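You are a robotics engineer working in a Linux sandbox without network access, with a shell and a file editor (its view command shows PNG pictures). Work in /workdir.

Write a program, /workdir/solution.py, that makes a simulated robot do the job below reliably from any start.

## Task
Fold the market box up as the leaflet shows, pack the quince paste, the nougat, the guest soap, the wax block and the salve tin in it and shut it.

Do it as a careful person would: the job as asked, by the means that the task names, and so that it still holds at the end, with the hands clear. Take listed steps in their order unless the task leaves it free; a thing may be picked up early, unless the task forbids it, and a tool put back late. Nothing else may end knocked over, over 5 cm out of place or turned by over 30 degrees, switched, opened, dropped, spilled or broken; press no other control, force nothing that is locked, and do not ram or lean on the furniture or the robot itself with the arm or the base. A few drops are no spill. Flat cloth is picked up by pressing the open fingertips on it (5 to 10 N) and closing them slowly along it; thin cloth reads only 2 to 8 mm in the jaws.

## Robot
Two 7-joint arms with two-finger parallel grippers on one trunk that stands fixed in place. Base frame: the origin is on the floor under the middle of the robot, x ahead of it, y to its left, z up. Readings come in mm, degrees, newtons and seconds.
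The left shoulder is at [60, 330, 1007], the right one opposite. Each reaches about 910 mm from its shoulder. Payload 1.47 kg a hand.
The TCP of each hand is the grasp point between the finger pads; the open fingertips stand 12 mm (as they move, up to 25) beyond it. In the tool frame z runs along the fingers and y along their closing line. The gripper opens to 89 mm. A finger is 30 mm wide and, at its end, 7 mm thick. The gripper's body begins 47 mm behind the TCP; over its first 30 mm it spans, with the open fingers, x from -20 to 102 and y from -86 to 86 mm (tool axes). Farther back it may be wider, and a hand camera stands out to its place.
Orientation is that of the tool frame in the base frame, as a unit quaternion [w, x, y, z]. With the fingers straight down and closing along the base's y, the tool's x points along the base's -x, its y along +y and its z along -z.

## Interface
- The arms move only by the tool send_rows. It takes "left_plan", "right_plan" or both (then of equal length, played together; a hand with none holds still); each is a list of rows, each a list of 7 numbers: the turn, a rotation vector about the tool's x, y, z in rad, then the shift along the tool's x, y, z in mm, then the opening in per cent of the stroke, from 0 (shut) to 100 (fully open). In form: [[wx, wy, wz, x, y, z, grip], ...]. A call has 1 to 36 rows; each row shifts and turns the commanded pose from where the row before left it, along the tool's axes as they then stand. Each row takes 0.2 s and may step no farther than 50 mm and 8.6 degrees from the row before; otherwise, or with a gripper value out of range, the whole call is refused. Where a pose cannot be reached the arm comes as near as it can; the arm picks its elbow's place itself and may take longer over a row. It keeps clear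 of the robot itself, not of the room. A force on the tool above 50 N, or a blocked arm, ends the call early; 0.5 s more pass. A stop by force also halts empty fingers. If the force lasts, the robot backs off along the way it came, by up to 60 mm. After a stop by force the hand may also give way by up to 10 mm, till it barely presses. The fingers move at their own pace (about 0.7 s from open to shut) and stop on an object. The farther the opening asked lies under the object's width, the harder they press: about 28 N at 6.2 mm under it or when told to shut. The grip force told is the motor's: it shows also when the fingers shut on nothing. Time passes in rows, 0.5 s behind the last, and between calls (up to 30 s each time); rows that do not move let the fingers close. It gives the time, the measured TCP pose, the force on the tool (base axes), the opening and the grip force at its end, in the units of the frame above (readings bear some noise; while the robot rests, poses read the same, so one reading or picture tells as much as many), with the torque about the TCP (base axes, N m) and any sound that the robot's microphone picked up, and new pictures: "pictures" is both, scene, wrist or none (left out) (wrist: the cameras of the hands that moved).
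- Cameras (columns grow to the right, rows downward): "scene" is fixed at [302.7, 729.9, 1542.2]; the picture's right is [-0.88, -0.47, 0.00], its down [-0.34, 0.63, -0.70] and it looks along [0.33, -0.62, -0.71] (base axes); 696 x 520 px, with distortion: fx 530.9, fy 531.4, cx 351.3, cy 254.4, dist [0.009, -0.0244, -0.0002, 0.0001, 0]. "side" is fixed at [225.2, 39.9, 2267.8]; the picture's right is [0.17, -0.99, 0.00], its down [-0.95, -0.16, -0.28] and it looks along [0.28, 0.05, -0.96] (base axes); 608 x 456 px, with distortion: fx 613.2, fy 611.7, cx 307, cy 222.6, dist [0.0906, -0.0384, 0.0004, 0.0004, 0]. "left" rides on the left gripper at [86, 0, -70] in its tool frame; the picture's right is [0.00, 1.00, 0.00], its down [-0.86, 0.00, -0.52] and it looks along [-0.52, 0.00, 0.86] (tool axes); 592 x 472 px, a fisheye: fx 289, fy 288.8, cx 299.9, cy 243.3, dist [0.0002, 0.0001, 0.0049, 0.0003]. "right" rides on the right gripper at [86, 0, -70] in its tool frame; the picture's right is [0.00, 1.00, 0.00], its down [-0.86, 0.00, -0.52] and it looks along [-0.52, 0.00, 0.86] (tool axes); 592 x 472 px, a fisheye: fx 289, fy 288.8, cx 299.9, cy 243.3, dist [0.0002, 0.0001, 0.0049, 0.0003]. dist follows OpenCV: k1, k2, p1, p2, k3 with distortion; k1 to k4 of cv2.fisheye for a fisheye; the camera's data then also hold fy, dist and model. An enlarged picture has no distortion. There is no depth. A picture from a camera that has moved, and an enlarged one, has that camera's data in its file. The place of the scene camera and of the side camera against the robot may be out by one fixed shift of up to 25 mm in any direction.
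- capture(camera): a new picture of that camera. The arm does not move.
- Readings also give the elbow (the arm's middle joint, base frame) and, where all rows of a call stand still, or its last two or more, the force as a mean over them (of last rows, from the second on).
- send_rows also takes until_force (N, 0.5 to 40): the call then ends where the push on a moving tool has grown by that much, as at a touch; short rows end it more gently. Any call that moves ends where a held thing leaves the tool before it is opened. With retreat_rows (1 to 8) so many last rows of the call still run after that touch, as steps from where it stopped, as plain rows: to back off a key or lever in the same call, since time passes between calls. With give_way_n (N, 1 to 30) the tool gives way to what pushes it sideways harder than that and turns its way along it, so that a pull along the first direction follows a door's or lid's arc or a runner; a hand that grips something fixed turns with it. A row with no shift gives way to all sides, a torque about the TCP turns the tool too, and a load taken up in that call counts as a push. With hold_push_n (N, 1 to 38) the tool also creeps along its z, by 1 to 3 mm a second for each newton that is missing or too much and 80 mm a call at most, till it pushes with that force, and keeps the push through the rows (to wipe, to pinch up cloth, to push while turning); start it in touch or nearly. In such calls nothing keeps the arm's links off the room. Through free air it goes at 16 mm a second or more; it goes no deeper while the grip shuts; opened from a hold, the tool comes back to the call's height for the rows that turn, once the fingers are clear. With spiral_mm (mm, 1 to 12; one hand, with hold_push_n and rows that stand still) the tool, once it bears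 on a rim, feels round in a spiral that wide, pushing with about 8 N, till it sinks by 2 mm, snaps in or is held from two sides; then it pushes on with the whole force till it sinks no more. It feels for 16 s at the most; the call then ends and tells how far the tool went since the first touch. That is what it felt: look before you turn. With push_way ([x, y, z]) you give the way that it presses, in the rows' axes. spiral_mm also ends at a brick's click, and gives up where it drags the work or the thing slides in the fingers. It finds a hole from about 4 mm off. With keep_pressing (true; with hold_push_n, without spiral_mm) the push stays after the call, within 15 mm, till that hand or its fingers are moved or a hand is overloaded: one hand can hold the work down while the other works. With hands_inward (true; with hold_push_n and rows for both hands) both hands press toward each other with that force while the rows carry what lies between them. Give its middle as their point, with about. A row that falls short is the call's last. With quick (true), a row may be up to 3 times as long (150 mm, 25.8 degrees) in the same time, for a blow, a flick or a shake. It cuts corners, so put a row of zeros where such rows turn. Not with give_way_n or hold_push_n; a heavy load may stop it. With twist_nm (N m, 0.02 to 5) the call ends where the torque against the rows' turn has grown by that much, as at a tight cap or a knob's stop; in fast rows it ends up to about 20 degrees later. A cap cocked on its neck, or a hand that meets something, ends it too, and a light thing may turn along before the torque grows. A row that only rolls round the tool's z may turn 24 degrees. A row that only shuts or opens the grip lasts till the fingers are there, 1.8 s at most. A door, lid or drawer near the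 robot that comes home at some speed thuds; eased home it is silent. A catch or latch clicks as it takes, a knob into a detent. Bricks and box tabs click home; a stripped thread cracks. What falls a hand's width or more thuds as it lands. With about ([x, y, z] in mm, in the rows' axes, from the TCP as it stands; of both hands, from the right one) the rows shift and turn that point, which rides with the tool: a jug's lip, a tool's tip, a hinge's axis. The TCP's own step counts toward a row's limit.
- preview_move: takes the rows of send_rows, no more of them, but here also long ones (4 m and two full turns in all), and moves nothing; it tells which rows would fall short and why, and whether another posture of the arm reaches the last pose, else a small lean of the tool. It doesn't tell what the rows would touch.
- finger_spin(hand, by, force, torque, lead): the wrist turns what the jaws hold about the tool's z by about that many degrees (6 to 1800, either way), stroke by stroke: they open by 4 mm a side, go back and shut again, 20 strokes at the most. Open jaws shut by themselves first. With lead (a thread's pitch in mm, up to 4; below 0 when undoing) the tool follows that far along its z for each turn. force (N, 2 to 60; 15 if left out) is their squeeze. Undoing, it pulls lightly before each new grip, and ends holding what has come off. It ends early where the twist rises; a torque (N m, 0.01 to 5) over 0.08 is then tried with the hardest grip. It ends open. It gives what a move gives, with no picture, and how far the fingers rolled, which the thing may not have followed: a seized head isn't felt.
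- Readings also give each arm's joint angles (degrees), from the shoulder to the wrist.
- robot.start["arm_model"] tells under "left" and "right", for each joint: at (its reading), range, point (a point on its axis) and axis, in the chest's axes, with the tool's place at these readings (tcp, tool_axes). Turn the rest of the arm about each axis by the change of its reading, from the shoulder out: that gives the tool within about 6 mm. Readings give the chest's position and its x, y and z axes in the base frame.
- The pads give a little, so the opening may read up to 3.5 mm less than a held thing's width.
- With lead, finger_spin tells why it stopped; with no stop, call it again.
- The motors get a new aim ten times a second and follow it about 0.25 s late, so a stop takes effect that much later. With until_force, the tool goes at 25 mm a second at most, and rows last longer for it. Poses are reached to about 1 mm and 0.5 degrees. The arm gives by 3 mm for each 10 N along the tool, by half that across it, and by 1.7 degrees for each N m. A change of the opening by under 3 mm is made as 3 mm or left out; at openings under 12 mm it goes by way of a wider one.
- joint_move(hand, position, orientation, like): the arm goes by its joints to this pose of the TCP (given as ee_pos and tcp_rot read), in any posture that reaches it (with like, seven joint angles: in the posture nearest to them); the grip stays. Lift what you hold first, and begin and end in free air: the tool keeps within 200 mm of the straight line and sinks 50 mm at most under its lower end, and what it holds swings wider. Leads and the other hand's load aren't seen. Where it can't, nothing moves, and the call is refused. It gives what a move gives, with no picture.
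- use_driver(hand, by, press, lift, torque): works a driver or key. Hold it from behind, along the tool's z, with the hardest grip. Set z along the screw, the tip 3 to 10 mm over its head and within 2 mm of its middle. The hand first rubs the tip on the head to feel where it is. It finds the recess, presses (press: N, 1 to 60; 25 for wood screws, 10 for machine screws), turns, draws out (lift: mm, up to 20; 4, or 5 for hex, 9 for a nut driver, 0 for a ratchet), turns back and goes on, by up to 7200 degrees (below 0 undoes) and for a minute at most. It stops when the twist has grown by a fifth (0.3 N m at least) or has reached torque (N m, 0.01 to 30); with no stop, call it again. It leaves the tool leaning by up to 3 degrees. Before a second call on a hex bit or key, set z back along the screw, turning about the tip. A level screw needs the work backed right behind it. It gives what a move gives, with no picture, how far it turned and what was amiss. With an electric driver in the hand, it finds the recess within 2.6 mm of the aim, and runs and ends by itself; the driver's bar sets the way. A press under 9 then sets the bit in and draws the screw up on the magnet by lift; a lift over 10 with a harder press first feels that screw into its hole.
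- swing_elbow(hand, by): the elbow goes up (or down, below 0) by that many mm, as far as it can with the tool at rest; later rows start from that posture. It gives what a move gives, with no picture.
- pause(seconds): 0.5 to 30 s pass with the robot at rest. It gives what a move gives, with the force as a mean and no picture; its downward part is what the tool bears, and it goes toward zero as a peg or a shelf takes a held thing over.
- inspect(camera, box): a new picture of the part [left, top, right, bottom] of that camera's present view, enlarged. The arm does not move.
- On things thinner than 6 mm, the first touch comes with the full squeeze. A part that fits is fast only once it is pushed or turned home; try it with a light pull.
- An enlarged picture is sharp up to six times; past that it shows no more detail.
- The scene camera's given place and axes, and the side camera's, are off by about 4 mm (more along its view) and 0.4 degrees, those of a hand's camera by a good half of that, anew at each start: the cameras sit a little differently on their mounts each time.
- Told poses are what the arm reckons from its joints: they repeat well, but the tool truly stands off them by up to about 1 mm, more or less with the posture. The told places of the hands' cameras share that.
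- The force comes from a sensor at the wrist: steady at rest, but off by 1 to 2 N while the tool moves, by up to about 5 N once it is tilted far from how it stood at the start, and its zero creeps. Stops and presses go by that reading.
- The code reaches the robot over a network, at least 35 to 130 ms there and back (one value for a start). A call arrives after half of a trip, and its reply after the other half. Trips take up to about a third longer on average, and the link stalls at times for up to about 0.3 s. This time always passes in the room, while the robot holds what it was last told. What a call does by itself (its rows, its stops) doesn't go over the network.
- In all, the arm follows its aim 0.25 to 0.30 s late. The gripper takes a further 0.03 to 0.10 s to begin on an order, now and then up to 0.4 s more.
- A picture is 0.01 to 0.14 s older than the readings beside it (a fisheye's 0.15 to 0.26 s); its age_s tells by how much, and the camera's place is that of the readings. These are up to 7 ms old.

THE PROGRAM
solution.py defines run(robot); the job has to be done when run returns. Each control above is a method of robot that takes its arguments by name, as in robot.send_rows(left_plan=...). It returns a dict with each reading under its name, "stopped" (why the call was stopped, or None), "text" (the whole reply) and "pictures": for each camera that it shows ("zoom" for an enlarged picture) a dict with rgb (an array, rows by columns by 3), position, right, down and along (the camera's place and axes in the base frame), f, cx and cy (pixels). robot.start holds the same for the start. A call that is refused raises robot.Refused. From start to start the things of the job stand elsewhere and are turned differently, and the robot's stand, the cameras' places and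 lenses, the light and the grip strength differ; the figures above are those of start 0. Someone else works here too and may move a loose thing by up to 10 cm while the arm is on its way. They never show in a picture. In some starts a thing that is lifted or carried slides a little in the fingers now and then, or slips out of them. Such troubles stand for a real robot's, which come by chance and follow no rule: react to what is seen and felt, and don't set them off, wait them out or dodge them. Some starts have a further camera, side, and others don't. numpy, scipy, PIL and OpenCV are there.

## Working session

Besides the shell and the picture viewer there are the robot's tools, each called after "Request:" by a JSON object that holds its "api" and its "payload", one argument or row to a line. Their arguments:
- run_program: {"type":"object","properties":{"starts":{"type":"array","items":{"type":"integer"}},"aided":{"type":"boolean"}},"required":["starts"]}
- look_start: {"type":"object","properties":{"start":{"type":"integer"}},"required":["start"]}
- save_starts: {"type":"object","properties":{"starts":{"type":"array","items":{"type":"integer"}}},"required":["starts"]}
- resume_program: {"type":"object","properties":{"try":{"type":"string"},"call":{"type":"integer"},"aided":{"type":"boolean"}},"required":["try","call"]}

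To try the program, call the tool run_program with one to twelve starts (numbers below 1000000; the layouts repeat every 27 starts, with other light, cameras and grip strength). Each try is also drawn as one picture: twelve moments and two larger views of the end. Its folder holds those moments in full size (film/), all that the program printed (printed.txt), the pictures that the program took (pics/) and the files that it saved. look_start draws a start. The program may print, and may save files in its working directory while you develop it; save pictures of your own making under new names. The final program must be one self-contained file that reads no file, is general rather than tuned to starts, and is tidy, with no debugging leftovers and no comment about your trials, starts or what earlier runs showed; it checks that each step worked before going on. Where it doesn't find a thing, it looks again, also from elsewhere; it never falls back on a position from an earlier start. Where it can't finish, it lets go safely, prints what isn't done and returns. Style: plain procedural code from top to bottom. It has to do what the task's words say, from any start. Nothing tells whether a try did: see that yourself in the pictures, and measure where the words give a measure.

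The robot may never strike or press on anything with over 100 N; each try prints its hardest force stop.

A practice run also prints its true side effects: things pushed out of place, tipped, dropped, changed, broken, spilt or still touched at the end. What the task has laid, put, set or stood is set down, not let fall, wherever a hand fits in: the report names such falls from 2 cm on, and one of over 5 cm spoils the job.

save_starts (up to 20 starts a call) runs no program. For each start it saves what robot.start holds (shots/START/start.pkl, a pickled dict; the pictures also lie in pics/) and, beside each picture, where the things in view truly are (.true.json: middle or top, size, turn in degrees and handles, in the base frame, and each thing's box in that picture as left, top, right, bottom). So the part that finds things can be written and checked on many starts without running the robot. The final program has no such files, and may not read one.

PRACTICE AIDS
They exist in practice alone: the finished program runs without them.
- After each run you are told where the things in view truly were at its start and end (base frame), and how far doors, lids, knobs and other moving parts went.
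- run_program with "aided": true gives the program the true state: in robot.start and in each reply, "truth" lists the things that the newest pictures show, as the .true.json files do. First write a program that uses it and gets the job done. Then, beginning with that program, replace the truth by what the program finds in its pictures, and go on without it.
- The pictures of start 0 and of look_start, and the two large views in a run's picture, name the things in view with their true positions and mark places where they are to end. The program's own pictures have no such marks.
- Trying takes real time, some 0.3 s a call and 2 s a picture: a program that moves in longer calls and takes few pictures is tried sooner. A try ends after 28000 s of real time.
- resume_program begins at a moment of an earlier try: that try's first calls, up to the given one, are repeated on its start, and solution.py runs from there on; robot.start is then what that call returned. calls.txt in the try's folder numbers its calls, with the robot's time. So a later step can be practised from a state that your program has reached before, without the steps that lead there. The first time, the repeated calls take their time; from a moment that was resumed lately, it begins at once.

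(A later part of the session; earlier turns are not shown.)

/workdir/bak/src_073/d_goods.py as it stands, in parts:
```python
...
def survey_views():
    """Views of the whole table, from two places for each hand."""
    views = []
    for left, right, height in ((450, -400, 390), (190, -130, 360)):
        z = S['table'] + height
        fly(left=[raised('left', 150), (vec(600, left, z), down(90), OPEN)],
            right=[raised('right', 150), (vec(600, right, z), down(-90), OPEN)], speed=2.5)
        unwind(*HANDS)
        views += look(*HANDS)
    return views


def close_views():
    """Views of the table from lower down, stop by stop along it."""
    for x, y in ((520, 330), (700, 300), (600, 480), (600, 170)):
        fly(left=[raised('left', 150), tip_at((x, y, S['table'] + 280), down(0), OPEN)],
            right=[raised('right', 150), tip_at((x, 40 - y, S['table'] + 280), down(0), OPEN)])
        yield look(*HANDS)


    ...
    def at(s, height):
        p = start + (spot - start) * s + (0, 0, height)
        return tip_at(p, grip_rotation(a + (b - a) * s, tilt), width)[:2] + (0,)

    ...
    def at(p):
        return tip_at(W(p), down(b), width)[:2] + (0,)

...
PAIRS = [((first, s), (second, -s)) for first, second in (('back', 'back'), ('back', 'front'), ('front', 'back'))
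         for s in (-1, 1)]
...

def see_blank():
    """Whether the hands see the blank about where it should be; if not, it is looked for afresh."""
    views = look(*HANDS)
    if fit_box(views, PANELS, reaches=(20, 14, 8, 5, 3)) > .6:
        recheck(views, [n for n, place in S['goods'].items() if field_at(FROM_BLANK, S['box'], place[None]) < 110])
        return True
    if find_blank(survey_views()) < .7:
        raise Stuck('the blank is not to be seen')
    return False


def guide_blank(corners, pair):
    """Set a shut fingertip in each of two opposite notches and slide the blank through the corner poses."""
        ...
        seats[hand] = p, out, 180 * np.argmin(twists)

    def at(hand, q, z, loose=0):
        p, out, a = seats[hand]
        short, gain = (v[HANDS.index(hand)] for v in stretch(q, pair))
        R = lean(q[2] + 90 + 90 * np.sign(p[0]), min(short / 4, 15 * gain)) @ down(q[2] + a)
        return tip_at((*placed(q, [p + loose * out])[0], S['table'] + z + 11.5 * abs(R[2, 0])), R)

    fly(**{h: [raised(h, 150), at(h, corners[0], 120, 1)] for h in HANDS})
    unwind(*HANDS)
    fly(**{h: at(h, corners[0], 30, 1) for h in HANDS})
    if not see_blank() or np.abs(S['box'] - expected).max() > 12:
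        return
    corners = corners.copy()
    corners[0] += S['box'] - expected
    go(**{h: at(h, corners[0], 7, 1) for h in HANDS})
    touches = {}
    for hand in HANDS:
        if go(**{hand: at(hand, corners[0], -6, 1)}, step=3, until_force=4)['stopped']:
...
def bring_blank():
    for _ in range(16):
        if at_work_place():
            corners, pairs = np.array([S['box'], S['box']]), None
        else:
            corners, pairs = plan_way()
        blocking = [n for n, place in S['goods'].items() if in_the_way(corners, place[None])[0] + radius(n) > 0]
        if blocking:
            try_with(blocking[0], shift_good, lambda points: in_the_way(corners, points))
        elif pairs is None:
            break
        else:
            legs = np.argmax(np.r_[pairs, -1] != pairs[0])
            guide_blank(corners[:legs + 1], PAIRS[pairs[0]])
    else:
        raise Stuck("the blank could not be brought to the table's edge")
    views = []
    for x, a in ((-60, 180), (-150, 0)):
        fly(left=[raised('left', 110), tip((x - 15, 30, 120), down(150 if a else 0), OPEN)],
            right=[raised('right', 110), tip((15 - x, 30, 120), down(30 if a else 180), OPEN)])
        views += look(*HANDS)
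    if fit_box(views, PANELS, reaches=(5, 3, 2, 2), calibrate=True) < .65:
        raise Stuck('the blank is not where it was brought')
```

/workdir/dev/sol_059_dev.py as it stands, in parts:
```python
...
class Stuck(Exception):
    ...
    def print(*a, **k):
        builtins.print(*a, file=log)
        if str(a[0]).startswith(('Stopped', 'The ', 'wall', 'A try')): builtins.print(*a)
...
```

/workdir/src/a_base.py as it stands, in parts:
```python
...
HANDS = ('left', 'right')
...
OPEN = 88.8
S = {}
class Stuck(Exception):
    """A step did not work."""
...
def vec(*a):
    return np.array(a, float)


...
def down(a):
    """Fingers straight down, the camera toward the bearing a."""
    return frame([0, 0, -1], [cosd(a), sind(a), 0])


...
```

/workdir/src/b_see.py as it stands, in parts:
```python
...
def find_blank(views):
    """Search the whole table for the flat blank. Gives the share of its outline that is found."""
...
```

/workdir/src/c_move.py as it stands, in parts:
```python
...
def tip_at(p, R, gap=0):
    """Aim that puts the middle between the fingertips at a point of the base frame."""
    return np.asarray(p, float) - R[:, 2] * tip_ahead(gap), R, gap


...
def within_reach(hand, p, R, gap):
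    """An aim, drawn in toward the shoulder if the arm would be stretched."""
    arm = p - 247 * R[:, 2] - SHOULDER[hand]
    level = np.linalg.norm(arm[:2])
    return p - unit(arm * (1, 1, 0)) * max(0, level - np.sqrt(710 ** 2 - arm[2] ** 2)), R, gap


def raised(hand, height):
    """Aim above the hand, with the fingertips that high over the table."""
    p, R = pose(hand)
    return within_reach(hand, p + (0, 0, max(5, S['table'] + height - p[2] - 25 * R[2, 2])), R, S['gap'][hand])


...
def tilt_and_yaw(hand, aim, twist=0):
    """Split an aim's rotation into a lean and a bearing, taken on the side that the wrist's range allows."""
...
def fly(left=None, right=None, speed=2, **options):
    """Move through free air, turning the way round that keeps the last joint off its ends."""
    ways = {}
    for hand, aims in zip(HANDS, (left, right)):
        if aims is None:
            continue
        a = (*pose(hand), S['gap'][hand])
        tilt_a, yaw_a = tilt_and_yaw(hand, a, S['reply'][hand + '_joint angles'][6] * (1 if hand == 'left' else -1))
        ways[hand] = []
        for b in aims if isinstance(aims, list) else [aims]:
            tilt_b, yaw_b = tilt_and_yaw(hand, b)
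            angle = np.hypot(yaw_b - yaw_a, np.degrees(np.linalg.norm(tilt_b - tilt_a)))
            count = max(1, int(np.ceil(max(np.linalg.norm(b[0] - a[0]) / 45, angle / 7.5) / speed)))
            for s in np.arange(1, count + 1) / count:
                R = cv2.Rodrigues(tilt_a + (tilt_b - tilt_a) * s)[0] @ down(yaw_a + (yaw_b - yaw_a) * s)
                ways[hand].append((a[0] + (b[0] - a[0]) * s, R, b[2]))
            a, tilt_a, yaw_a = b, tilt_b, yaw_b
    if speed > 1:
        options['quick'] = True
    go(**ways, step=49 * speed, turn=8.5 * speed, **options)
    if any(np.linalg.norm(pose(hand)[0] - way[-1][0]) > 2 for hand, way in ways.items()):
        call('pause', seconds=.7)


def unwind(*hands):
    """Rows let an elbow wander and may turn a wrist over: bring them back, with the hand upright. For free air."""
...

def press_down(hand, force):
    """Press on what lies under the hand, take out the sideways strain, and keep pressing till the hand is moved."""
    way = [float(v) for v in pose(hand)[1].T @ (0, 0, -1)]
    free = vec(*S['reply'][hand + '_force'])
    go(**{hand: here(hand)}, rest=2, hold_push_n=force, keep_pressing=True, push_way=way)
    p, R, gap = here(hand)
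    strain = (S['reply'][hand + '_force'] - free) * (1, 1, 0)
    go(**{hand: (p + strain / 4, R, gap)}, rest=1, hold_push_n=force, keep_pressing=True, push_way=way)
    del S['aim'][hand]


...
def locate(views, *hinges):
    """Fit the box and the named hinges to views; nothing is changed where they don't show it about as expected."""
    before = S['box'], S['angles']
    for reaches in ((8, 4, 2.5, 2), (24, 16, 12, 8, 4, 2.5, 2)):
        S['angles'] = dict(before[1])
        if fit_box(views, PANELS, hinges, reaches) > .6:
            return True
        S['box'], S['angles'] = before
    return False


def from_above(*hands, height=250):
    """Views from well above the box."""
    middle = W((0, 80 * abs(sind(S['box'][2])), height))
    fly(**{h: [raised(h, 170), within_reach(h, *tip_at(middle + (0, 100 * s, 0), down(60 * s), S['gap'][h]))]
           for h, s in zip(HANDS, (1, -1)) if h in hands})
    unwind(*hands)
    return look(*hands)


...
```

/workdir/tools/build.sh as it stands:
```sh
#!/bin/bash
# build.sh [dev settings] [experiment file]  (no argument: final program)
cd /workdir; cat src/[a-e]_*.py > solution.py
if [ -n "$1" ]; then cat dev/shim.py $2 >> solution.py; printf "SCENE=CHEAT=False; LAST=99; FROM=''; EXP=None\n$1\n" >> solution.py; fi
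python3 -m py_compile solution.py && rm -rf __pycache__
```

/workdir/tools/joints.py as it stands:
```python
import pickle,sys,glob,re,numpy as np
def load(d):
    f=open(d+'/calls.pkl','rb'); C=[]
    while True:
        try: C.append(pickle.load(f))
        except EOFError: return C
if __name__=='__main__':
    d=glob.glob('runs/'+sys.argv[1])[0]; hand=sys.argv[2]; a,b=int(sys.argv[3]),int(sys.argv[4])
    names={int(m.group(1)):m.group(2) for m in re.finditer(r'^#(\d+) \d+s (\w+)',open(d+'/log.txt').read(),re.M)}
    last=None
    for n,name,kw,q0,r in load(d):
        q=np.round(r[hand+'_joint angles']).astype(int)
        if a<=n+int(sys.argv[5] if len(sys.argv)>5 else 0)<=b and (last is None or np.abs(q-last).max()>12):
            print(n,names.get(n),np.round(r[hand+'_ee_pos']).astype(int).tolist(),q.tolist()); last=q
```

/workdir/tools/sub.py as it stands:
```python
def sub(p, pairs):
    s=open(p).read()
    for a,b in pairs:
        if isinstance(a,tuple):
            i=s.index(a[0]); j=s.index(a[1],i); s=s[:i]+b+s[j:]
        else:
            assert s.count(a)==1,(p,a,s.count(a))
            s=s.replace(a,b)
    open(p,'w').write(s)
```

```bash
cd /workdir && cp -r src bak/src_073b && python3 - <<'E'
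import sys; sys.path.insert(0,'tools')
from sub import sub
sub('src/c_move.py', [
('''def press_down(hand, force):''', '''def fly_high(height, speed=2, **aims):
    """Rise and move to aims well over the table. An arm whose posture makes it fall short is unwound and sent on."""
    for last in (False, False, True):
        fly(**{hand: [raised(hand, height), aim] for hand, aim in aims.items()}, speed=speed, short_ok=not last)
        unwind(*aims)
        if all(hand in S['aim'] for hand in aims):
            return


def press_down(hand, force):'''),
('''    fly(**{h: [raised(h, 170), within_reach(h, *tip_at(middle + (0, 100 * s, 0), down(60 * s), S['gap'][h]))]
           for h, s in zip(HANDS, (1, -1)) if h in hands})
    unwind(*hands)
''', '''    fly_high(170, **{h: within_reach(h, *tip_at(middle + (0, 100 * s, 0), down(60 * s), S['gap'][h]))
                     for h, s in zip(HANDS, (1, -1)) if h in hands})
'''),
])
sub('src/d_goods.py', [
('''        fly(left=[raised('left', 150), (vec(600, left, z), down(90), OPEN)],
            right=[raised('right', 150), (vec(600, right, z), down(-90), OPEN)], speed=2.5)
        unwind(*HANDS)
''', '''        fly_high(150, 2.5, left=(vec(600, left, z), down(90), OPEN), right=(vec(600, right, z), down(-90), OPEN))
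'''),
('''        fly(left=[raised('left', 150), tip_at((x, y, S['table'] + 280), down(0), OPEN)],
            right=[raised('right', 150), tip_at((x, 40 - y, S['table'] + 280), down(0), OPEN)])
''', '''        z = S['table'] + 280
        fly_high(150, left=tip_at((x, y, z), down(0), OPEN), right=tip_at((x, 40 - y, z), down(0), OPEN))
'''),
('''def see_blank():''', '''def search_blank():
    if find_blank(survey_views()) < .7:
        raise Stuck('the blank is not to be seen')


def see_blank():'''),
('''        return True
    if find_blank(survey_views()) < .7:
        raise Stuck('the blank is not to be seen')
    return False
''', '''        return True
    search_blank()
    return False
'''),
('''    fly(**{h: [raised(h, 150), at(h, corners[0], 120, 1)] for h in HANDS})
    unwind(*HANDS)
''', '''    fly_high(150, **{h: at(h, corners[0], 120, 1) for h in HANDS})
'''),
('''            guide_blank(corners[:legs + 1], PAIRS[pairs[0]])
''', '''            try:
                guide_blank(corners[:legs + 1], PAIRS[pairs[0]])
            except Stuck as trouble:
                print('A try was broken off: %s.' % trouble)
                search_blank()
'''),
('''down(30 if a else 180), OPEN)])''', '''down(30 if a else 180), OPEN)], short_ok=True)'''),
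])
E
tools/build.sh "SCENE=False; LAST=0" && echo ok
```

```text
ok
```

Request:
{"api": "run_program", "payload": {
  "starts": [163,31,7],
  "aided": true
}}

```text
start 163: the program ran to its end; ended at 35 s after 14 calls; force stops 0; side effects: none; picture: runs/075_start163/film.png
truly, at the start (base frame, mm): market box middle [585.0, 69.0, 741.0], turned -15.0 degrees; quince paste middle [573.0, -157.0, 750.0], turned -180.0 degrees; market box inside top [586.0, 70.0, 742.0], turned -15.0 degrees; nougat middle [709.0, -175.0, 750.0], turned -174.0 degrees; guest soap middle [467.0, -119.0, 750.0], turned -143.0 degrees; wax block middle [618.0, 461.0, 750.0], turned 120.0 degrees; salve tin middle [523.0, 412.0, 750.0], turned -89.0 degrees; market box left lid wing middle [537.0, 280.0, 741.0], turned to 0.0 degrees (shut 90.0, open 0.0); market box lid flap middle [657.0, 334.0, 741.0], turned to 0.0 degrees (shut 90.0, open 0.0); market box lid middle [634.0, 250.0, 741.0], turned to 0.0 degrees (shut 90.0, open 0.0); market box left back ear middle [503.0, 190.0, 741.0], turned to 0.0 degrees (shut 90.0, open 0.0); market box left front ear middle [452.0, 4.0, 741.0], turned to -0.0 degrees (shut 90.0, open 0.0); market box back wall middle [610.0, 162.0, 741.0], turned to -0.0 degrees (shut 90.0, open 0.0); market box right lid wing middle [733.0, 227.0, 741.0], turned to 0.0 degrees (shut 90.0, open 0.0); market box inner wall middle [546.0, -78.0, 741.0], turned to -0.0 degrees (shut 90.0, open 0.0); market box wall top middle [553.0, -51.0, 741.0], turned to -0.0 degrees (shut 90.0, open 0.0)
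truly, at the end (base frame, mm): market box middle [585.0, 69.0, 741.0], turned -15.0 degrees; quince paste middle [573.0, -157.0, 750.0], turned -180.0 degrees; market box inside top [586.0, 70.0, 742.0], turned -15.0 degrees; nougat middle [709.0, -175.0, 750.0], turned -174.0 degrees; guest soap middle [467.0, -119.0, 750.0], turned -143.0 degrees; wax block middle [618.0, 461.0, 750.0], turned 120.0 degrees; salve tin middle [523.0, 412.0, 750.0], turned -89.0 degrees; market box left lid wing middle [537.0, 280.0, 741.0], turned to 0.0 degrees (shut 90.0, open 0.0); market box left back ear middle [503.0, 190.0, 741.0], turned to 0.0 degrees (shut 90.0, open 0.0); market box lid flap middle [657.0, 334.0, 741.0], turned to 0.0 degrees (shut 90.0, open 0.0); market box lid middle [634.0, 250.0, 741.0], turned to 0.0 degrees (shut 90.0, open 0.0); market box left side middle [477.0, 98.0, 741.0], turned to 0.0 degrees (shut 90.0, open 0.0); market box back wall middle [610.0, 162.0, 741.0], turned to -0.0 degrees (shut 90.0, open 0.0); market box inner wall middle [546.0, -78.0, 741.0], turned to -0.0 degrees (shut 90.0, open 0.0); market box right lid wing middle [733.0, 227.0, 741.0], turned to 0.0 degrees (shut 90.0, open 0.0); market box wall top middle [553.0, -51.0, 741.0], turned to -0.0 degrees (shut 90.0, open 0.0)
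truly, parts that move: market box left lid wing turns from 90 (shut) to 0 (open) degrees: 0 at the start, 0 to 0 on the way, 0 at the end; market box lid flap turns from 90 (shut) to 0 (open) degrees: 0 at the start, 0 to 0 on the way, 0 at the end; market box lid turns from 90 (shut) to 0 (open) degrees: 0 at the start, 0 to 0 on the way, 0 at the end; market box left back ear turns from 90 (shut) to 0 (open) degrees: 0 at the start, 0 to 0 on the way, 0 at the end; market box left front ear turns from 90 (shut) to 0 (open) degrees: -0 at the start, -0 to -0 on the way, -0 at the end; market box back wall turns from 90 (shut) to 0 (open) degrees: -0 at the start, -0 to -0 on the way, -0 at the end; market box right lid wing turns from 90 (shut) to 0 (open) degrees: 0 at the start, 0 to 0 on the way, 0 at the end; market box inner wall turns from 90 (shut) to 0 (open) degrees: -0 at the start, -0 to -0 on the way, -0 at the end
The box is folded, packed and shut.
wall 78 sim 35

start 31: the program ran to its end; ended at 27 s after 11 calls; force stops 0; side effects: none; picture: runs/075_start31/film.png
truly, at the start (base frame, mm): market box middle [500.0, 12.0, 741.0], turned -22.0 degrees; quince paste middle [724.0, -295.0, 750.0], turned 87.0 degrees; market box inside top [501.0, 14.0, 742.0], turned -22.0 degrees; nougat middle [466.0, -339.0, 750.0], turned 140.0 degrees; guest soap middle [578.0, -221.0, 750.0], turned 100.0 degrees; wax block middle [705.0, 308.0, 750.0], turned -176.0 degrees; salve tin middle [568.0, 497.0, 750.0], turned -128.0 degrees; market box lid middle [571.0, 186.0, 741.0], turned to 0.0 degrees (shut 90.0, open 0.0); market box lid flap middle [604.0, 266.0, 741.0], turned to 0.0 degrees (shut 90.0, open 0.0); market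 box left lid wing middle [478.0, 227.0, 741.0], turned to 0.0 degrees (shut 90.0, open 0.0); market box right lid wing middle [666.0, 150.0, 741.0], turned to 0.0 degrees (shut 90.0, open 0.0); market box back wall middle [536.0, 101.0, 741.0], turned to -0.0 degrees (shut 90.0, open 0.0); market box left back ear middle [433.0, 143.0, 741.0], turned to 0.0 degrees (shut 90.0, open 0.0); market box right back ear middle [639.0, 58.0, 741.0], turned to 0.0 degrees (shut 90.0, open 0.0); market box left side middle [397.0, 54.0, 741.0], turned to -0.0 degrees (shut 90.0, open 0.0); market box right side middle [604.0, -30.0, 741.0], turned to -0.0 degrees (shut 90.0, open 0.0)
truly, at the end (base frame, mm): market box middle [500.0, 12.0, 741.0], turned -22.0 degrees; quince paste middle [724.0, -295.0, 750.0], turned 87.0 degrees; market box inside top [501.0, 14.0, 742.0], turned -22.0 degrees; nougat middle [466.0, -339.0, 750.0], turned 140.0 degrees; guest soap middle [578.0, -221.0, 750.0], turned 100.0 degrees; wax block middle [705.0, 308.0, 750.0], turned -176.0 degrees; salve tin middle [568.0, 497.0, 750.0], turned -128.0 degrees; market box left lid wing middle [478.0, 227.0, 741.0], turned to 0.0 degrees (shut 90.0, open 0.0); market box lid flap middle [604.0, 266.0, 741.0], turned to 0.0 degrees (shut 90.0, open 0.0); market box left back ear middle [433.0, 143.0, 741.0], turned to 0.0 degrees (shut 90.0, open 0.0); market box lid middle [571.0, 186.0, 741.0], turned to 0.0 degrees (shut 90.0, open 0.0); market box inner wall middle [443.0, -128.0, 741.0], turned to -0.0 degrees (shut 90.0, open 0.0); market box wall top middle [453.0, -103.0, 741.0], turned to -0.0 degrees (shut 90.0, open 0.0); market box right front ear middle [567.0, -120.0, 741.0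], turned to -0.0 degrees (shut 90.0, open 0.0); market box back wall middle [536.0, 101.0, 741.0], turned to -0.0 degrees (shut 90.0, open 0.0); market box front wall middle [464.0, -77.0, 741.0], turned to -0.0 degrees (shut 90.0, open 0.0)
truly, parts that move: market box lid turns from 90 (shut) to 0 (open) degrees: 0 at the start, 0 to 0 on the way, 0 at the end; market box lid flap turns from 90 (shut) to 0 (open) degrees: 0 at the start, 0 to 0 on the way, 0 at the end; market box left lid wing turns from 90 (shut) to 0 (open) degrees: 0 at the start, 0 to 0 on the way, 0 at the end; market box right lid wing turns from 90 (shut) to 0 (open) degrees: 0 at the start, 0 to 0 on the way, 0 at the end; market box back wall turns from 90 (shut) to 0 (open) degrees: -0 at the start, -0 to -0 on the way, -0 at the end; market box left back ear turns from 90 (shut) to 0 (open) degrees: 0 at the start, 0 to 0 on the way, 0 at the end; market box right back ear turns from 90 (shut) to 0 (open) degrees: 0 at the start, 0 to 0 on the way, 0 at the end; market box left side turns from 90 (shut) to 0 (open) degrees: -0 at the start, -0 to -0 on the way, -0 at the end
The box is folded, packed and shut.
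wall 58 sim 27

start 7: the program ran to its end; ended at 29 s after 12 calls; force stops 0; side effects: none; picture: runs/075_start7/film.png
truly, at the start (base frame, mm): market box middle [547.0, -26.0, 741.0], turned 3.0 degrees; quince paste middle [521.0, -247.0, 750.0], turned 78.0 degrees; market box inside top [547.0, -24.0, 742.0], turned 3.0 degrees; nougat middle [488.0, -377.0, 750.0], turned 101.0 degrees; guest soap middle [788.0, -285.0, 750.0], turned 64.0 degrees; wax block middle [562.0, 324.0, 750.0], turned 92.0 degrees; salve tin middle [573.0, 409.0, 750.0], turned -58.0 degrees; market box lid flap middle [533.0, 249.0, 741.0], turned to 0.0 degrees (shut 90.0, open 0.0); market box left lid wing middle [436.0, 160.0, 741.0], turned to 0.0 degrees (shut 90.0, open 0.0); market box lid middle [538.0, 162.0, 741.0], turned to 0.0 degrees (shut 90.0, open 0.0); market box inner wall middle [554.0, -177.0, 741.0], turned to -0.0 degrees (shut 90.0, open 0.0); market box wall top middle [553.0, -150.0, 741.0], turned to -0.0 degrees (shut 90.0, open 0.0); market box right lid wing middle [639.0, 170.0, 741.0], turned to 0.0 degrees (shut 90.0, open 0.0); market box back wall middle [542.0, 70.0, 741.0], turned to -0.0 degrees (shut 90.0, open 0.0); market box front wall middle [551.0, -122.0, 741.0], turned to -0.0 degrees (shut 90.0, open 0.0); market box left back ear middle [431.0, 64.0, 741.0], turned to 0.0 degrees (shut 90.0, open 0.0)
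truly, at the end (base frame, mm): market box middle [547.0, -26.0, 741.0], turned 3.0 degrees; quince paste middle [521.0, -247.0, 750.0], turned 78.0 degrees; market box inside top [547.0, -24.0, 742.0], turned 3.0 degrees; nougat middle [488.0, -377.0, 750.0], turned 101.0 degrees; guest soap middle [788.0, -285.0, 750.0], turned 64.0 degrees; wax block middle [562.0, 324.0, 750.0], turned 92.0 degrees; salve tin middle [573.0, 409.0, 750.0], turned -58.0 degrees; market box lid flap middle [533.0, 249.0, 741.0], turned to 0.0 degrees (shut 90.0, open 0.0); market box left lid wing middle [436.0, 160.0, 741.0], turned to 0.0 degrees (shut 90.0, open 0.0); market box inner wall middle [554.0, -177.0, 741.0], turned to -0.0 degrees (shut 90.0, open 0.0); market box lid middle [538.0, 162.0, 741.0], turned to 0.0 degrees (shut 90.0, open 0.0); market box left front ear middle [440.0, -128.0, 741.0], turned to -0.0 degrees (shut 90.0, open 0.0); market box wall top middle [553.0, -150.0, 741.0], turned to -0.0 degrees (shut 90.0, open 0.0); market box front wall middle [551.0, -122.0, 741.0], turned to -0.0 degrees (shut 90.0, open 0.0); market box right lid wing middle [639.0, 170.0, 741.0], turned to 0.0 degrees (shut 90.0, open 0.0); market box left back ear middle [431.0, 64.0, 741.0], turned to 0.0 degrees (shut 90.0, open 0.0)
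truly, parts that move: market box lid flap turns from 90 (shut) to 0 (open) degrees: 0 at the start, 0 to 0 on the way, 0 at the end; market box left lid wing turns from 90 (shut) to 0 (open) degrees: 0 at the start, 0 to 0 on the way, 0 at the end; market box lid turns from 90 (shut) to 0 (open) degrees: 0 at the start, 0 to 0 on the way, 0 at the end; market box inner wall turns from 90 (shut) to 0 (open) degrees: -0 at the start, -0 to -0 on the way, -0 at the end; market box wall top turns from 90 (shut) to 0 (open) degrees: -0 at the start, -0 to -0 on the way, -0 at the end; market box right lid wing turns from 90 (shut) to 0 (open) degrees: 0 at the start, 0 to 0 on the way, 0 at the end; market box back wall turns from 90 (shut) to 0 (open) degrees: -0 at the start, -0 to -0 on the way, -0 at the end; market box front wall turns from 90 (shut) to 0 (open) degrees: -0 at the start, -0 to -0 on the way, -0 at the end
The box is folded, packed and shut.
wall 61 sim 29
```

```bash
cd /workdir && python3 - <<'E'
import sys,glob; sys.path.insert(0,'tools')
from joints import load
import numpy as np
for n in (163,31,7):
    d=f'runs/075_start{n}'
    print(n)
    for k,name,kw,q0,r in load(d):
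        print(' ',k,name,len(kw.get('left_plan',kw.get('right_plan',[]))), 'L',np.round(r['left_ee_pos']).astype(int).tolist(),np.round(r['left_joint angles']).astype(int).tolist(),'R',np.round(r['right_ee_pos']).astype(int).tolist(),np.round(r['right_joint angles']).astype(int).tolist(), 'short' if 'out of reach' in r['text'] else '')
E
cut -c1-250 runs/075_start163/log.txt
```

```text
163
  1 send_rows 25 L [564, 350, 1040] [143, -6, -143, 99, -4, 76, 176] R [600, -400, 1130] [11, 17, -24, 69, 7, 95, 78] short
  3 joint_move 0 L [564, 350, 1039] [-25, 6, 24, 99, -2, 76, 174] R [600, -400, 1130] [11, 18, -24, 69, 7, 95, 78] 
  4 joint_move 0 L [564, 350, 1040] [-25, 5, 24, 99, -2, 76, 174] R [600, -400, 1130] [-6, 16, -2, 69, 0, 94, 82] 
  5 send_rows 6 L [600, 450, 1130] [-31, 20, 25, 66, -8, 95, 82] R [600, -400, 1130] [-6, 16, -2, 70, 1, 94, 82] 
  8 send_rows 4 L [600, 190, 1100] [-11, 20, 34, 72, -11, 91, 112] R [599, -131, 1099] [15, 22, 7, 66, -3, 92, 112] 
  11 send_rows 3 L [600, 190, 1100] [-11, 20, 34, 72, -11, 91, 112] R [599, -131, 1100] [15, 22, 7, 66, -3, 92, 112] 
  12 send_rows 14 L [430, 363, 1008] [-26, -22, 18, 131, 7, 70, -12] R [599, -131, 1100] [15, 22, 7, 66, -3, 92, 112] 
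  13 send_rows 3 L [430, 363, 1008] [-26, -22, 18, 131, 7, 70, -12] R [599, -130, 1100] [16, 22, 7, 66, -3, 92, 112] 
  14 send_rows 13 L [430, 363, 1008] [-26, -22, 18, 130, 7, 70, -12] R [430, -363, 1006] [3, -21, -7, 131, -2, 70, -3] 
31
  1 send_rows 16 L [600, 450, 1129] [139, -23, -139, 66, -15, 97, 86] R [600, -400, 1130] [-28, 18, 27, 69, -8, 95, 88] 
  2 joint_move 0 L [600, 450, 1129] [-10, 18, -3, 66, 1, 95, 77] R [600, -400, 1130] [-28, 18, 27, 69, -8, 95, 88] 
  5 send_rows 4 L [601, 190, 1102] [10, 18, 6, 72, -2, 90, 106] R [600, -130, 1100] [-3, 26, 34, 65, -15, 94, 119] 
  8 send_rows 3 L [601, 190, 1102] [10, 18, 6, 72, -2, 90, 106] R [600, -130, 1100] [-3, 26, 35, 65, -14, 94, 118] 
  9 send_rows 14 L [429, 362, 1008] [2, -21, -6, 130, -2, 70, -3] R [600, -130, 1100] [-3, 26, 35, 65, -14, 94, 118] 
  10 send_rows 3 L [430, 362, 1008] [2, -20, -6, 130, -2, 70, -3] R [600, -130, 1100] [-3, 26, 35, 65, -14, 94, 118] 
  11 send_rows 14 L [430, 362, 1008] [2, -20, -6, 130, -2, 70, -3] R [430, -362, 1007] [-25, -22, 17, 131, 7, 70, -12] 
7
  1 send_rows 16 L [600, 451, 1130] [32, 37, -78, 64, 37, 104, 57] R [600, -400, 1130] [-34, 19, 36, 70, -11, 94, 89] 
  2 joint_move 0 L [600, 451, 1130] [-10, 19, -3, 66, 1, 95, 77] R [600, -400, 1130] [-34, 19, 36, 70, -11, 95, 89] 
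  5 send_rows 4 L [599, 192, 1102] [9, 18, 6, 73, -2, 90, 105] R [600, -130, 1100] [-8, 28, 43, 65, -18, 94, 120] 
  9 send_rows 3 L [599, 189, 1100] [9, 18, 7, 72, -2, 90, 106] R [600, -130, 1100] [-8, 28, 43, 65, -18, 94, 120] 
  10 send_rows 13 L [430, 362, 1007] [1, -20, -6, 131, -2, 70, -3] R [600, -130, 1100] [-8, 28, 43, 65, -18, 94, 120] 
  11 send_rows 3 L [430, 362, 1007] [1, -20, -6, 130, -2, 70, -3] R [600, -130, 1100] [-8, 28, 43, 65, -18, 94, 120] 
  12 send_rows 14 L [430, 362, 1007] [1, -20, -6, 130, -2, 70, -3] R [429, -363, 1007] [-34, -23, 25, 130, 10, 71, -14] 
==== STEP 0 survey after call 0  wall 0
#1 5s fly_high L[564,350,287] F[0,0,0] g88.7 J1=143 J7=176 R[600,-400,377] F[0,0,0] g88.7 left hand out of reach, approached as far as the arm can: row 20 (row 20: joint 7 at its end (1 is at the shoulder); short by 0.0 
#3 10s unwind 
#4 12s unwind 
#5 13s fly_high L[600,450,377] F[0,0,0] g88.7 R[600,-400,377] F[0,0,0] g88.7 
#8 16s fly_high L[600,190,347] F[0,0,0] g88.7 R[599,-131,347] F[0,0,-1] g88.7 
   fit find_blank L1 0.99 [588.0, 71.5, -15.1] z742.6 moved [1.4, 3.0, 0.2] err(2.3,3.2,-0.1) tilt0 
   edge [ 4.13e+02 -2.00e-03] no[712, -173, 6] err(2.7,1.9,0) z750 tilt0 wa[619, 464, 29] err(0.9,2.8,-1) z750 tilt0 sa[525, 414, 1] err(2.3,2.4,-0) z750 tilt0 gu[469, -117, 37] err(2.4,1.5,-0) z750 tilt0 qu[575, -156, -1] err(2.0,0.9,-1) z750 tilt0
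The box is folded, packed and shut.
#11 26s put_down L[-19,118,345] F[0,0,0] g88.7 
#12 30s withdraw L[-229,240,240] F[0,0,0] g0.0 
#13 32s put_down R[63,-192,344] F[0,0,0] g88.7 
#14 35s withdraw R[-40,-460,239] F[0,0,0] g0.0 
wall 78 sim 35
```

```bash
cd /workdir && python3 - <<'E'
import sys; sys.path.insert(0,'tools')
from sub import sub
sub('src/c_move.py', [
('''            tilt_b, yaw_b = tilt_and_yaw(hand, b)
''', '''            tilt_b, yaw_b = (tilt_a, yaw_a) if np.allclose(a[1], b[1]) else tilt_and_yaw(hand, b)
'''),
])
E
tools/build.sh && awk 'length>120' solution.py; wc -l solution.py; cp solution.py bak/solution_v4.py; rm -rf bak/src_076; cp -r src bak/src_076; diff bak/solution_v3.py solution.py; timeout 500 python3 tools/dry.py 0 6 2>&1 | tail -8
```

```text
1886 solution.py
761c761
<             tilt_b, yaw_b = tilt_and_yaw(hand, b)
---
>             tilt_b, yaw_b = (tilt_a, yaw_a) if np.allclose(a[1], b[1]) else tilt_and_yaw(hand, b)
791a792,800
> def fly_high(height, speed=2, **aims):
>     """Rise and move to aims well over the table. An arm whose posture makes it fall short is unwound and sent on."""
>     for last in (False, False, True):
>         fly(**{hand: [raised(hand, height), aim] for hand, aim in aims.items()}, speed=speed, short_ok=not last)
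>         unwind(*aims)
>         if all(hand in S['aim'] for hand in aims):
>             return
> 
> 
832,834c841,842
<     fly(**{h: [raised(h, 170), within_reach(h, *tip_at(middle + (0, 100 * s, 0), down(60 * s), S['gap'][h]))]
<            for h, s in zip(HANDS, (1, -1)) if h in hands})
<     unwind(*hands)
---
>     fly_high(170, **{h: within_reach(h, *tip_at(middle + (0, 100 * s, 0), down(60 * s), S['gap'][h]))
>                      for h, s in zip(HANDS, (1, -1)) if h in hands})
902,904c910
<         fly(left=[raised('left', 150), (vec(600, left, z), down(90), OPEN)],
<             right=[raised('right', 150), (vec(600, right, z), down(-90), OPEN)], speed=2.5)
<         unwind(*HANDS)
---
>         fly_high(150, 2.5, left=(vec(600, left, z), down(90), OPEN), right=(vec(600, right, z), down(-90), OPEN))
912,913c918,919
<         fly(left=[raised('left', 150), tip_at((x, y, S['table'] + 280), down(0), OPEN)],
<             right=[raised('right', 150), tip_at((x, 40 - y, S['table'] + 280), down(0), OPEN)])
---
>         z = S['table'] + 280
>         fly_high(150, left=tip_at((x, y, z), down(0), OPEN), right=tip_at((x, 40 - y, z), down(0), OPEN))
1355a1362,1366
> def search_blank():
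>     if find_blank(survey_views()) < .7:
>         raise Stuck('the blank is not to be seen')
> 
> 
1362,1363c1373
<     if find_blank(survey_views()) < .7:
<         raise Stuck('the blank is not to be seen')
---
>     search_blank()
1382,1383c1392
<     fly(**{h: [raised(h, 150), at(h, corners[0], 120, 1)] for h in HANDS})
<     unwind(*HANDS)
---
>     fly_high(150, **{h: at(h, corners[0], 120, 1) for h in HANDS})
1422c1431,1435
<             guide_blank(corners[:legs + 1], PAIRS[pairs[0]])
---
>             try:
>                 guide_blank(corners[:legs + 1], PAIRS[pairs[0]])
>             except Stuck as trouble:
>                 print('A try was broken off: %s.' % trouble)
>                 search_blank()
1428c1441
<             right=[raised('right', 110), tip((15 - x, 30, 120), down(30 if a else 180), OPEN)])
---
>             right=[raised('right', 110), tip((15 - x, 30, 120), down(30 if a else 180), OPEN)], short_ok=True)
0 x407 y40 n 280 t378 jm 5 | 
6 x451 y40 n 292 t387 jm 6 | 
```

Request:
{"api": "run_program", "payload": {
  "starts": [190,192,193,195,198,199,200,201,204,205,206,208]
}}

```text
start 190: the program ran to its end; ended at 551 s after 340 calls; force stops 0; side effects: none; picture: runs/076_start190/film.png
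truly, at the start (base frame, mm): market box middle [585.0, 69.0, 741.0], turned -15.0 degrees; quince paste middle [573.0, -157.0, 750.0], turned -180.0 degrees; market box inside top [586.0, 70.0, 742.0], turned -15.0 degrees; nougat middle [709.0, -175.0, 750.0], turned -174.0 degrees; guest soap middle [467.0, -119.0, 750.0], turned -143.0 degrees; wax block middle [617.0, 461.0, 750.0], turned 120.0 degrees; salve tin middle [523.0, 412.0, 750.0], turned -89.0 degrees; market box left lid wing middle [537.0, 280.0, 741.0], turned to 0.0 degrees (shut 90.0, open 0.0); market box inner wall middle [546.0, -78.0, 741.0], turned to -0.0 degrees (shut 90.0, open 0.0); market box left front ear middle [452.0, 4.0, 741.0], turned to -0.0 degrees (shut 90.0, open 0.0); market box wall top middle [553.0, -51.0, 741.0], turned to -0.0 degrees (shut 90.0, open 0.0); market box left back ear middle [502.0, 190.0, 741.0], turned to 0.0 degrees (shut 90.0, open 0.0); market box front wall middle [560.0, -24.0, 741.0], turned to -0.0 degrees (shut 90.0, open 0.0); market box lid middle [634.0, 250.0, 741.0], turned to 0.0 degrees (shut 90.0, open 0.0); market box left side middle [477.0, 98.0, 741.0], turned to 0.0 degrees (shut 90.0, open 0.0); market box lid flap middle [657.0, 334.0, 741.0], turned to 0.0 degrees (shut 90.0, open 0.0)
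truly, at the end (base frame, mm): market box middle [523.0, -18.0, 741.0], turned -1.0 degrees; quince paste middle [561.0, -47.0, 752.0], turned 0.0 degrees; market box inside top [523.0, -16.0, 742.0], turned -1.0 degrees; nougat middle [484.0, -47.0, 752.0], turned 1.0 degrees; guest soap middle [526.0, 10.0, 752.0], turned -92.0 degrees; wax block middle [472.0, 9.0, 752.0], turned 118.0 degrees; salve tin middle [578.0, 5.0, 752.0], turned -108.0 degrees; market box wall top middle [522.0, -86.0, 792.0], turned to 84.3 degrees (shut 90.0, open 0.0); market box left front ear middle [465.0, -85.0, 766.0], turned to 89.6 degrees (shut 90.0, open 0.0); market box front wall middle [522.0, -89.0, 767.0], turned to 89.5 degrees (shut 90.0, open 0.0); market box inner wall middle [522.0, -83.0, 767.0], turned to 94.9 degrees (shut 90.0, open 0.0); market box lid flap middle [522.0, -79.0, 772.0], turned to 87.9 degrees (shut 90.0, open 0.0); market box left back ear middle [465.0, 51.0, 766.0], turned to 89.5 degrees (shut 90.0, open 0.0); market box right front ear middle [579.0, -86.0, 767.0], turned to 89.6 degrees (shut 90.0, open 0.0); market box back wall middle [524.0, 54.0, 767.0], turned to 87.6 degrees (shut 90.0, open 0.0); market box left lid wing middle [441.0, -14.0, 773.0], turned to 92.7 degrees (shut 90.0, open 0.0)
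truly, parts that move: market box left lid wing turns from 90 (shut) to 0 (open) degrees: 0 at the start, -0.1 to 172 on the way, 92.7 at the end; market box inner wall turns from 90 (shut) to 0 (open) degrees: -0 at the start, -0.2 to 108.8 on the way, 94.9 at the end; market box left front ear turns from 90 (shut) to 0 (open) degrees: -0 at the start, -4.6 to 170.1 on the way, 89.6 at the end; market box wall top turns from 90 (shut) to 0 (open) degrees: -0 at the start, -0.2 to 99.7 on the way, 84.3 at the end; market box left back ear turns from 90 (shut) to 0 (open) degrees: 0 at the start, -4.6 to 170.3 on the way, 89.5 at the end; market box front wall turns from 90 (shut) to 0 (open) degrees: -0 at the start, -0.8 to 91.1 on the way, 89.5 at the end; market box lid turns from 90 (shut) to 0 (open) degrees: 0 at the start, -0.8 to 91.8 on the way, 91.8 at the end; market box left side turns from 90 (shut) to 0 (open) degrees: 0 at the start, 0 to 138.4 on the way, 90.2 at the end
The box is folded, packed and shut.

start 192: the program ran to its end; ended at 562 s after 345 calls; force stops 1, the hardest at 50 N; side effects: none; picture: runs/076_start192/film.png
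truly, at the start (base frame, mm): market box middle [601.0, 20.0, 741.0], turned 21.0 degrees; quince paste middle [695.0, -334.0, 750.0], turned -152.0 degrees; market box inside top [600.0, 22.0, 742.0], turned 21.0 degrees; nougat middle [876.0, -128.0, 750.0], turned 141.0 degrees; guest soap middle [528.0, -212.0, 750.0], turned 110.0 degrees; wax block middle [602.0, 415.0, 750.0], turned 79.0 degrees; salve tin middle [563.0, 552.0, 750.0], turned -7.0 degrees; market box left front ear middle [531.0, -110.0, 741.0], turned to -0.0 degrees (shut 90.0, open 0.0); market box left side middle [496.0, -19.0, 741.0], turned to 0.0 degrees (shut 90.0, open 0.0); market box left lid wing middle [437.0, 162.0, 741.0], turned to 0.0 degrees (shut 90.0, open 0.0); market box lid flap middle [502.0, 277.0, 741.0], turned to 0.0 degrees (shut 90.0, open 0.0); market box front wall middle [635.0, -69.0, 741.0], turned to -0.0 degrees (shut 90.0, open 0.0); market box wall top middle [645.0, -95.0, 741.0], turned to -0.0 degrees (shut 90.0, open 0.0); market box inner wall middle [655.0, -121.0, 741.0], turned to -0.0 degrees (shut 90.0, open 0.0); market box lid middle [533.0, 196.0, 741.0], turned to -0.0 degrees (shut 90.0, open 0.0); market box left back ear middle [462.0, 70.0, 741.0], turned to 0.0 degrees (shut 90.0, open 0.0)
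truly, at the end (base frame, mm): market box middle [578.0, -16.0, 741.0], turned -1.0 degrees; quince paste middle [619.0, -50.0, 752.0], turned 3.0 degrees; market box inside top [578.0, -15.0, 742.0], turned -1.0 degrees; nougat middle [538.0, -49.0, 752.0], turned -1.0 degrees; guest soap middle [579.0, 15.0, 752.0], turned -91.0 degrees; wax block middle [526.0, 9.0, 752.0], turned 58.0 degrees; salve tin middle [631.0, 5.0, 752.0], turned -40.0 degrees; market box left front ear middle [520.0, -83.0, 766.0], turned to 89.6 degrees (shut 90.0, open 0.0); market box wall top middle [577.0, -84.0, 792.0], turned to 83.9 degrees (shut 90.0, open 0.0); market box front wall middle [577.0, -87.0, 767.0], turned to 89.5 degrees (shut 90.0, open 0.0); market box inner wall middle [577.0, -81.0, 767.0], turned to 95.2 degrees (shut 90.0, open 0.0); market box lid flap middle [578.0, -77.0, 770.0], turned to 87.1 degrees (shut 90.0, open 0.0); market box left back ear middle [521.0, 53.0, 766.0], turned to 89.5 degrees (shut 90.0, open 0.0); market box back wall middle [580.0, 55.0, 767.0], turned to 87.6 degrees (shut 90.0, open 0.0); market box right front ear middle [635.0, -85.0, 767.0], turned to 89.6 degrees (shut 90.0, open 0.0); market box left side middle [492.0, -15.0, 767.0], turned to 89.9 degrees (shut 90.0, open 0.0)
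truly, parts that move: market box left front ear turns from 90 (shut) to 0 (open) degrees: -0 at the start, -2.3 to 168 on the way, 89.6 at the end; market box left side turns from 90 (shut) to 0 (open) degrees: 0 at the start, -2.1 to 137.1 on the way, 89.9 at the end; market box left lid wing turns from 90 (shut) to 0 (open) degrees: 0 at the start, -0.2 to 172 on the way, 92.1 at the end; market box lid flap turns from 90 (shut) to 0 (open) degrees: 0 at the start, 0 to 103.8 on the way, 87.1 at the end; market box front wall turns from 90 (shut) to 0 (open) degrees: -0 at the start, -0.7 to 91 on the way, 89.5 at the end; market box wall top turns from 90 (shut) to 0 (open) degrees: -0 at the start, -0.2 to 99.6 on the way, 83.9 at the end; market box inner wall turns from 90 (shut) to 0 (open) degrees: -0 at the start, -0.1 to 107.7 on the way, 95.2 at the end; market box lid turns from 90 (shut) to 0 (open) degrees: -0 at the start, -1.4 to 92.7 on the way, 92.7 at the end
A try was broken off: stopped in row 5 (right hand): the force on the tool passed its limit at 50 N (the readings are from after the stop); the commanded pose is now the measured one.
The box is folded, packed and shut.

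start 193: the program ran to its end; ended at 465 s after 274 calls; force stops 0; side effects: none; picture: runs/076_start193/film.png
truly, at the start (base frame, mm): market box middle [500.0, 12.0, 741.0], turned -22.0 degrees; quince paste middle [724.0, -295.0, 750.0], turned 87.0 degrees; market box inside top [501.0, 14.0, 742.0], turned -22.0 degrees; nougat middle [466.0, -339.0, 750.0], turned 140.0 degrees; guest soap middle [578.0, -221.0, 750.0], turned 100.0 degrees; wax block middle [705.0, 308.0, 750.0], turned -176.0 degrees; salve tin middle [568.0, 497.0, 750.0], turned -128.0 degrees; market box right front ear middle [567.0, -120.0, 741.0], turned to -0.0 degrees (shut 90.0, open 0.0); market box inner wall middle [443.0, -128.0, 741.0], turned to -0.0 degrees (shut 90.0, open 0.0); market box wall top middle [453.0, -103.0, 741.0], turned to -0.0 degrees (shut 90.0, open 0.0); market box left back ear middle [433.0, 143.0, 741.0], turned to 0.0 degrees (shut 90.0, open 0.0); market box left lid wing middle [478.0, 227.0, 741.0], turned to 0.0 degrees (shut 90.0, open 0.0); market box front wall middle [464.0, -77.0, 741.0], turned to -0.0 degrees (shut 90.0, open 0.0); market box right side middle [604.0, -30.0, 741.0], turned to -0.0 degrees (shut 90.0, open 0.0); market box left side middle [397.0, 54.0, 741.0], turned to -0.0 degrees (shut 90.0, open 0.0); market box back wall middle [536.0, 101.0, 741.0], turned to -0.0 degrees (shut 90.0, open 0.0)
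truly, at the end (base frame, mm): market box middle [476.0, -17.0, 741.0], turned 1.0 degrees; quince paste middle [515.0, -46.0, 752.0], turned -179.0 degrees; market box inside top [475.0, -16.0, 742.0], turned 1.0 degrees; nougat middle [438.0, -49.0, 752.0], turned 2.0 degrees; guest soap middle [476.0, 11.0, 752.0], turned -90.0 degrees; wax block middle [423.0, 6.0, 752.0], turned 180.0 degrees; salve tin middle [528.0, 6.0, 752.0], turned -141.0 degrees; market box wall top middle [476.0, -85.0, 792.0], turned to 84.1 degrees (shut 90.0, open 0.0); market box left front ear middle [419.0, -86.0, 767.0], turned to 89.6 degrees (shut 90.0, open 0.0); market box front wall middle [476.0, -88.0, 767.0], turned to 89.5 degrees (shut 90.0, open 0.0); market box inner wall middle [476.0, -82.0, 767.0], turned to 95.0 degrees (shut 90.0, open 0.0); market box lid flap middle [476.0, -78.0, 772.0], turned to 87.9 degrees (shut 90.0, open 0.0); market box right front ear middle [534.0, -84.0, 767.0], turned to 89.6 degrees (shut 90.0, open 0.0); market box back wall middle [475.0, 54.0, 767.0], turned to 87.6 degrees (shut 90.0, open 0.0); market box left back ear middle [416.0, 49.0, 766.0], turned to 90.8 degrees (shut 90.0, open 0.0); market box right back ear middle [534.0, 51.0, 767.0], turned to 89.4 degrees (shut 90.0, open 0.0)
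truly, parts that move: market box right front ear turns from 90 (shut) to 0 (open) degrees: -0 at the start, -6.4 to 170.7 on the way, 89.6 at the end; market box inner wall turns from 90 (shut) to 0 (open) degrees: -0 at the start, -0 to 108.8 on the way, 95 at the end; market box wall top turns from 90 (shut) to 0 (open) degrees: -0 at the start, -0.1 to 99.7 on the way, 84.1 at the end; market box left back ear turns from 90 (shut) to 0 (open) degrees: 0 at the start, -5.5 to 170.5 on the way, 90.8 at the end; market box left lid wing turns from 90 (shut) to 0 (open) degrees: 0 at the start, -0.1 to 172 on the way, 92.4 at the end; market box front wall turns from 90 (shut) to 0 (open) degrees: -0 at the start, -0.7 to 90.9 on the way, 89.5 at the end; market box right side turns from 90 (shut) to 0 (open) degrees: -0 at the start, -0.1 to 139.5 on the way, 88.9 at the end; market box left side turns from 90 (shut) to 0 (open) degrees: -0 at the start, -0 to 139 on the way, 89.8 at the end
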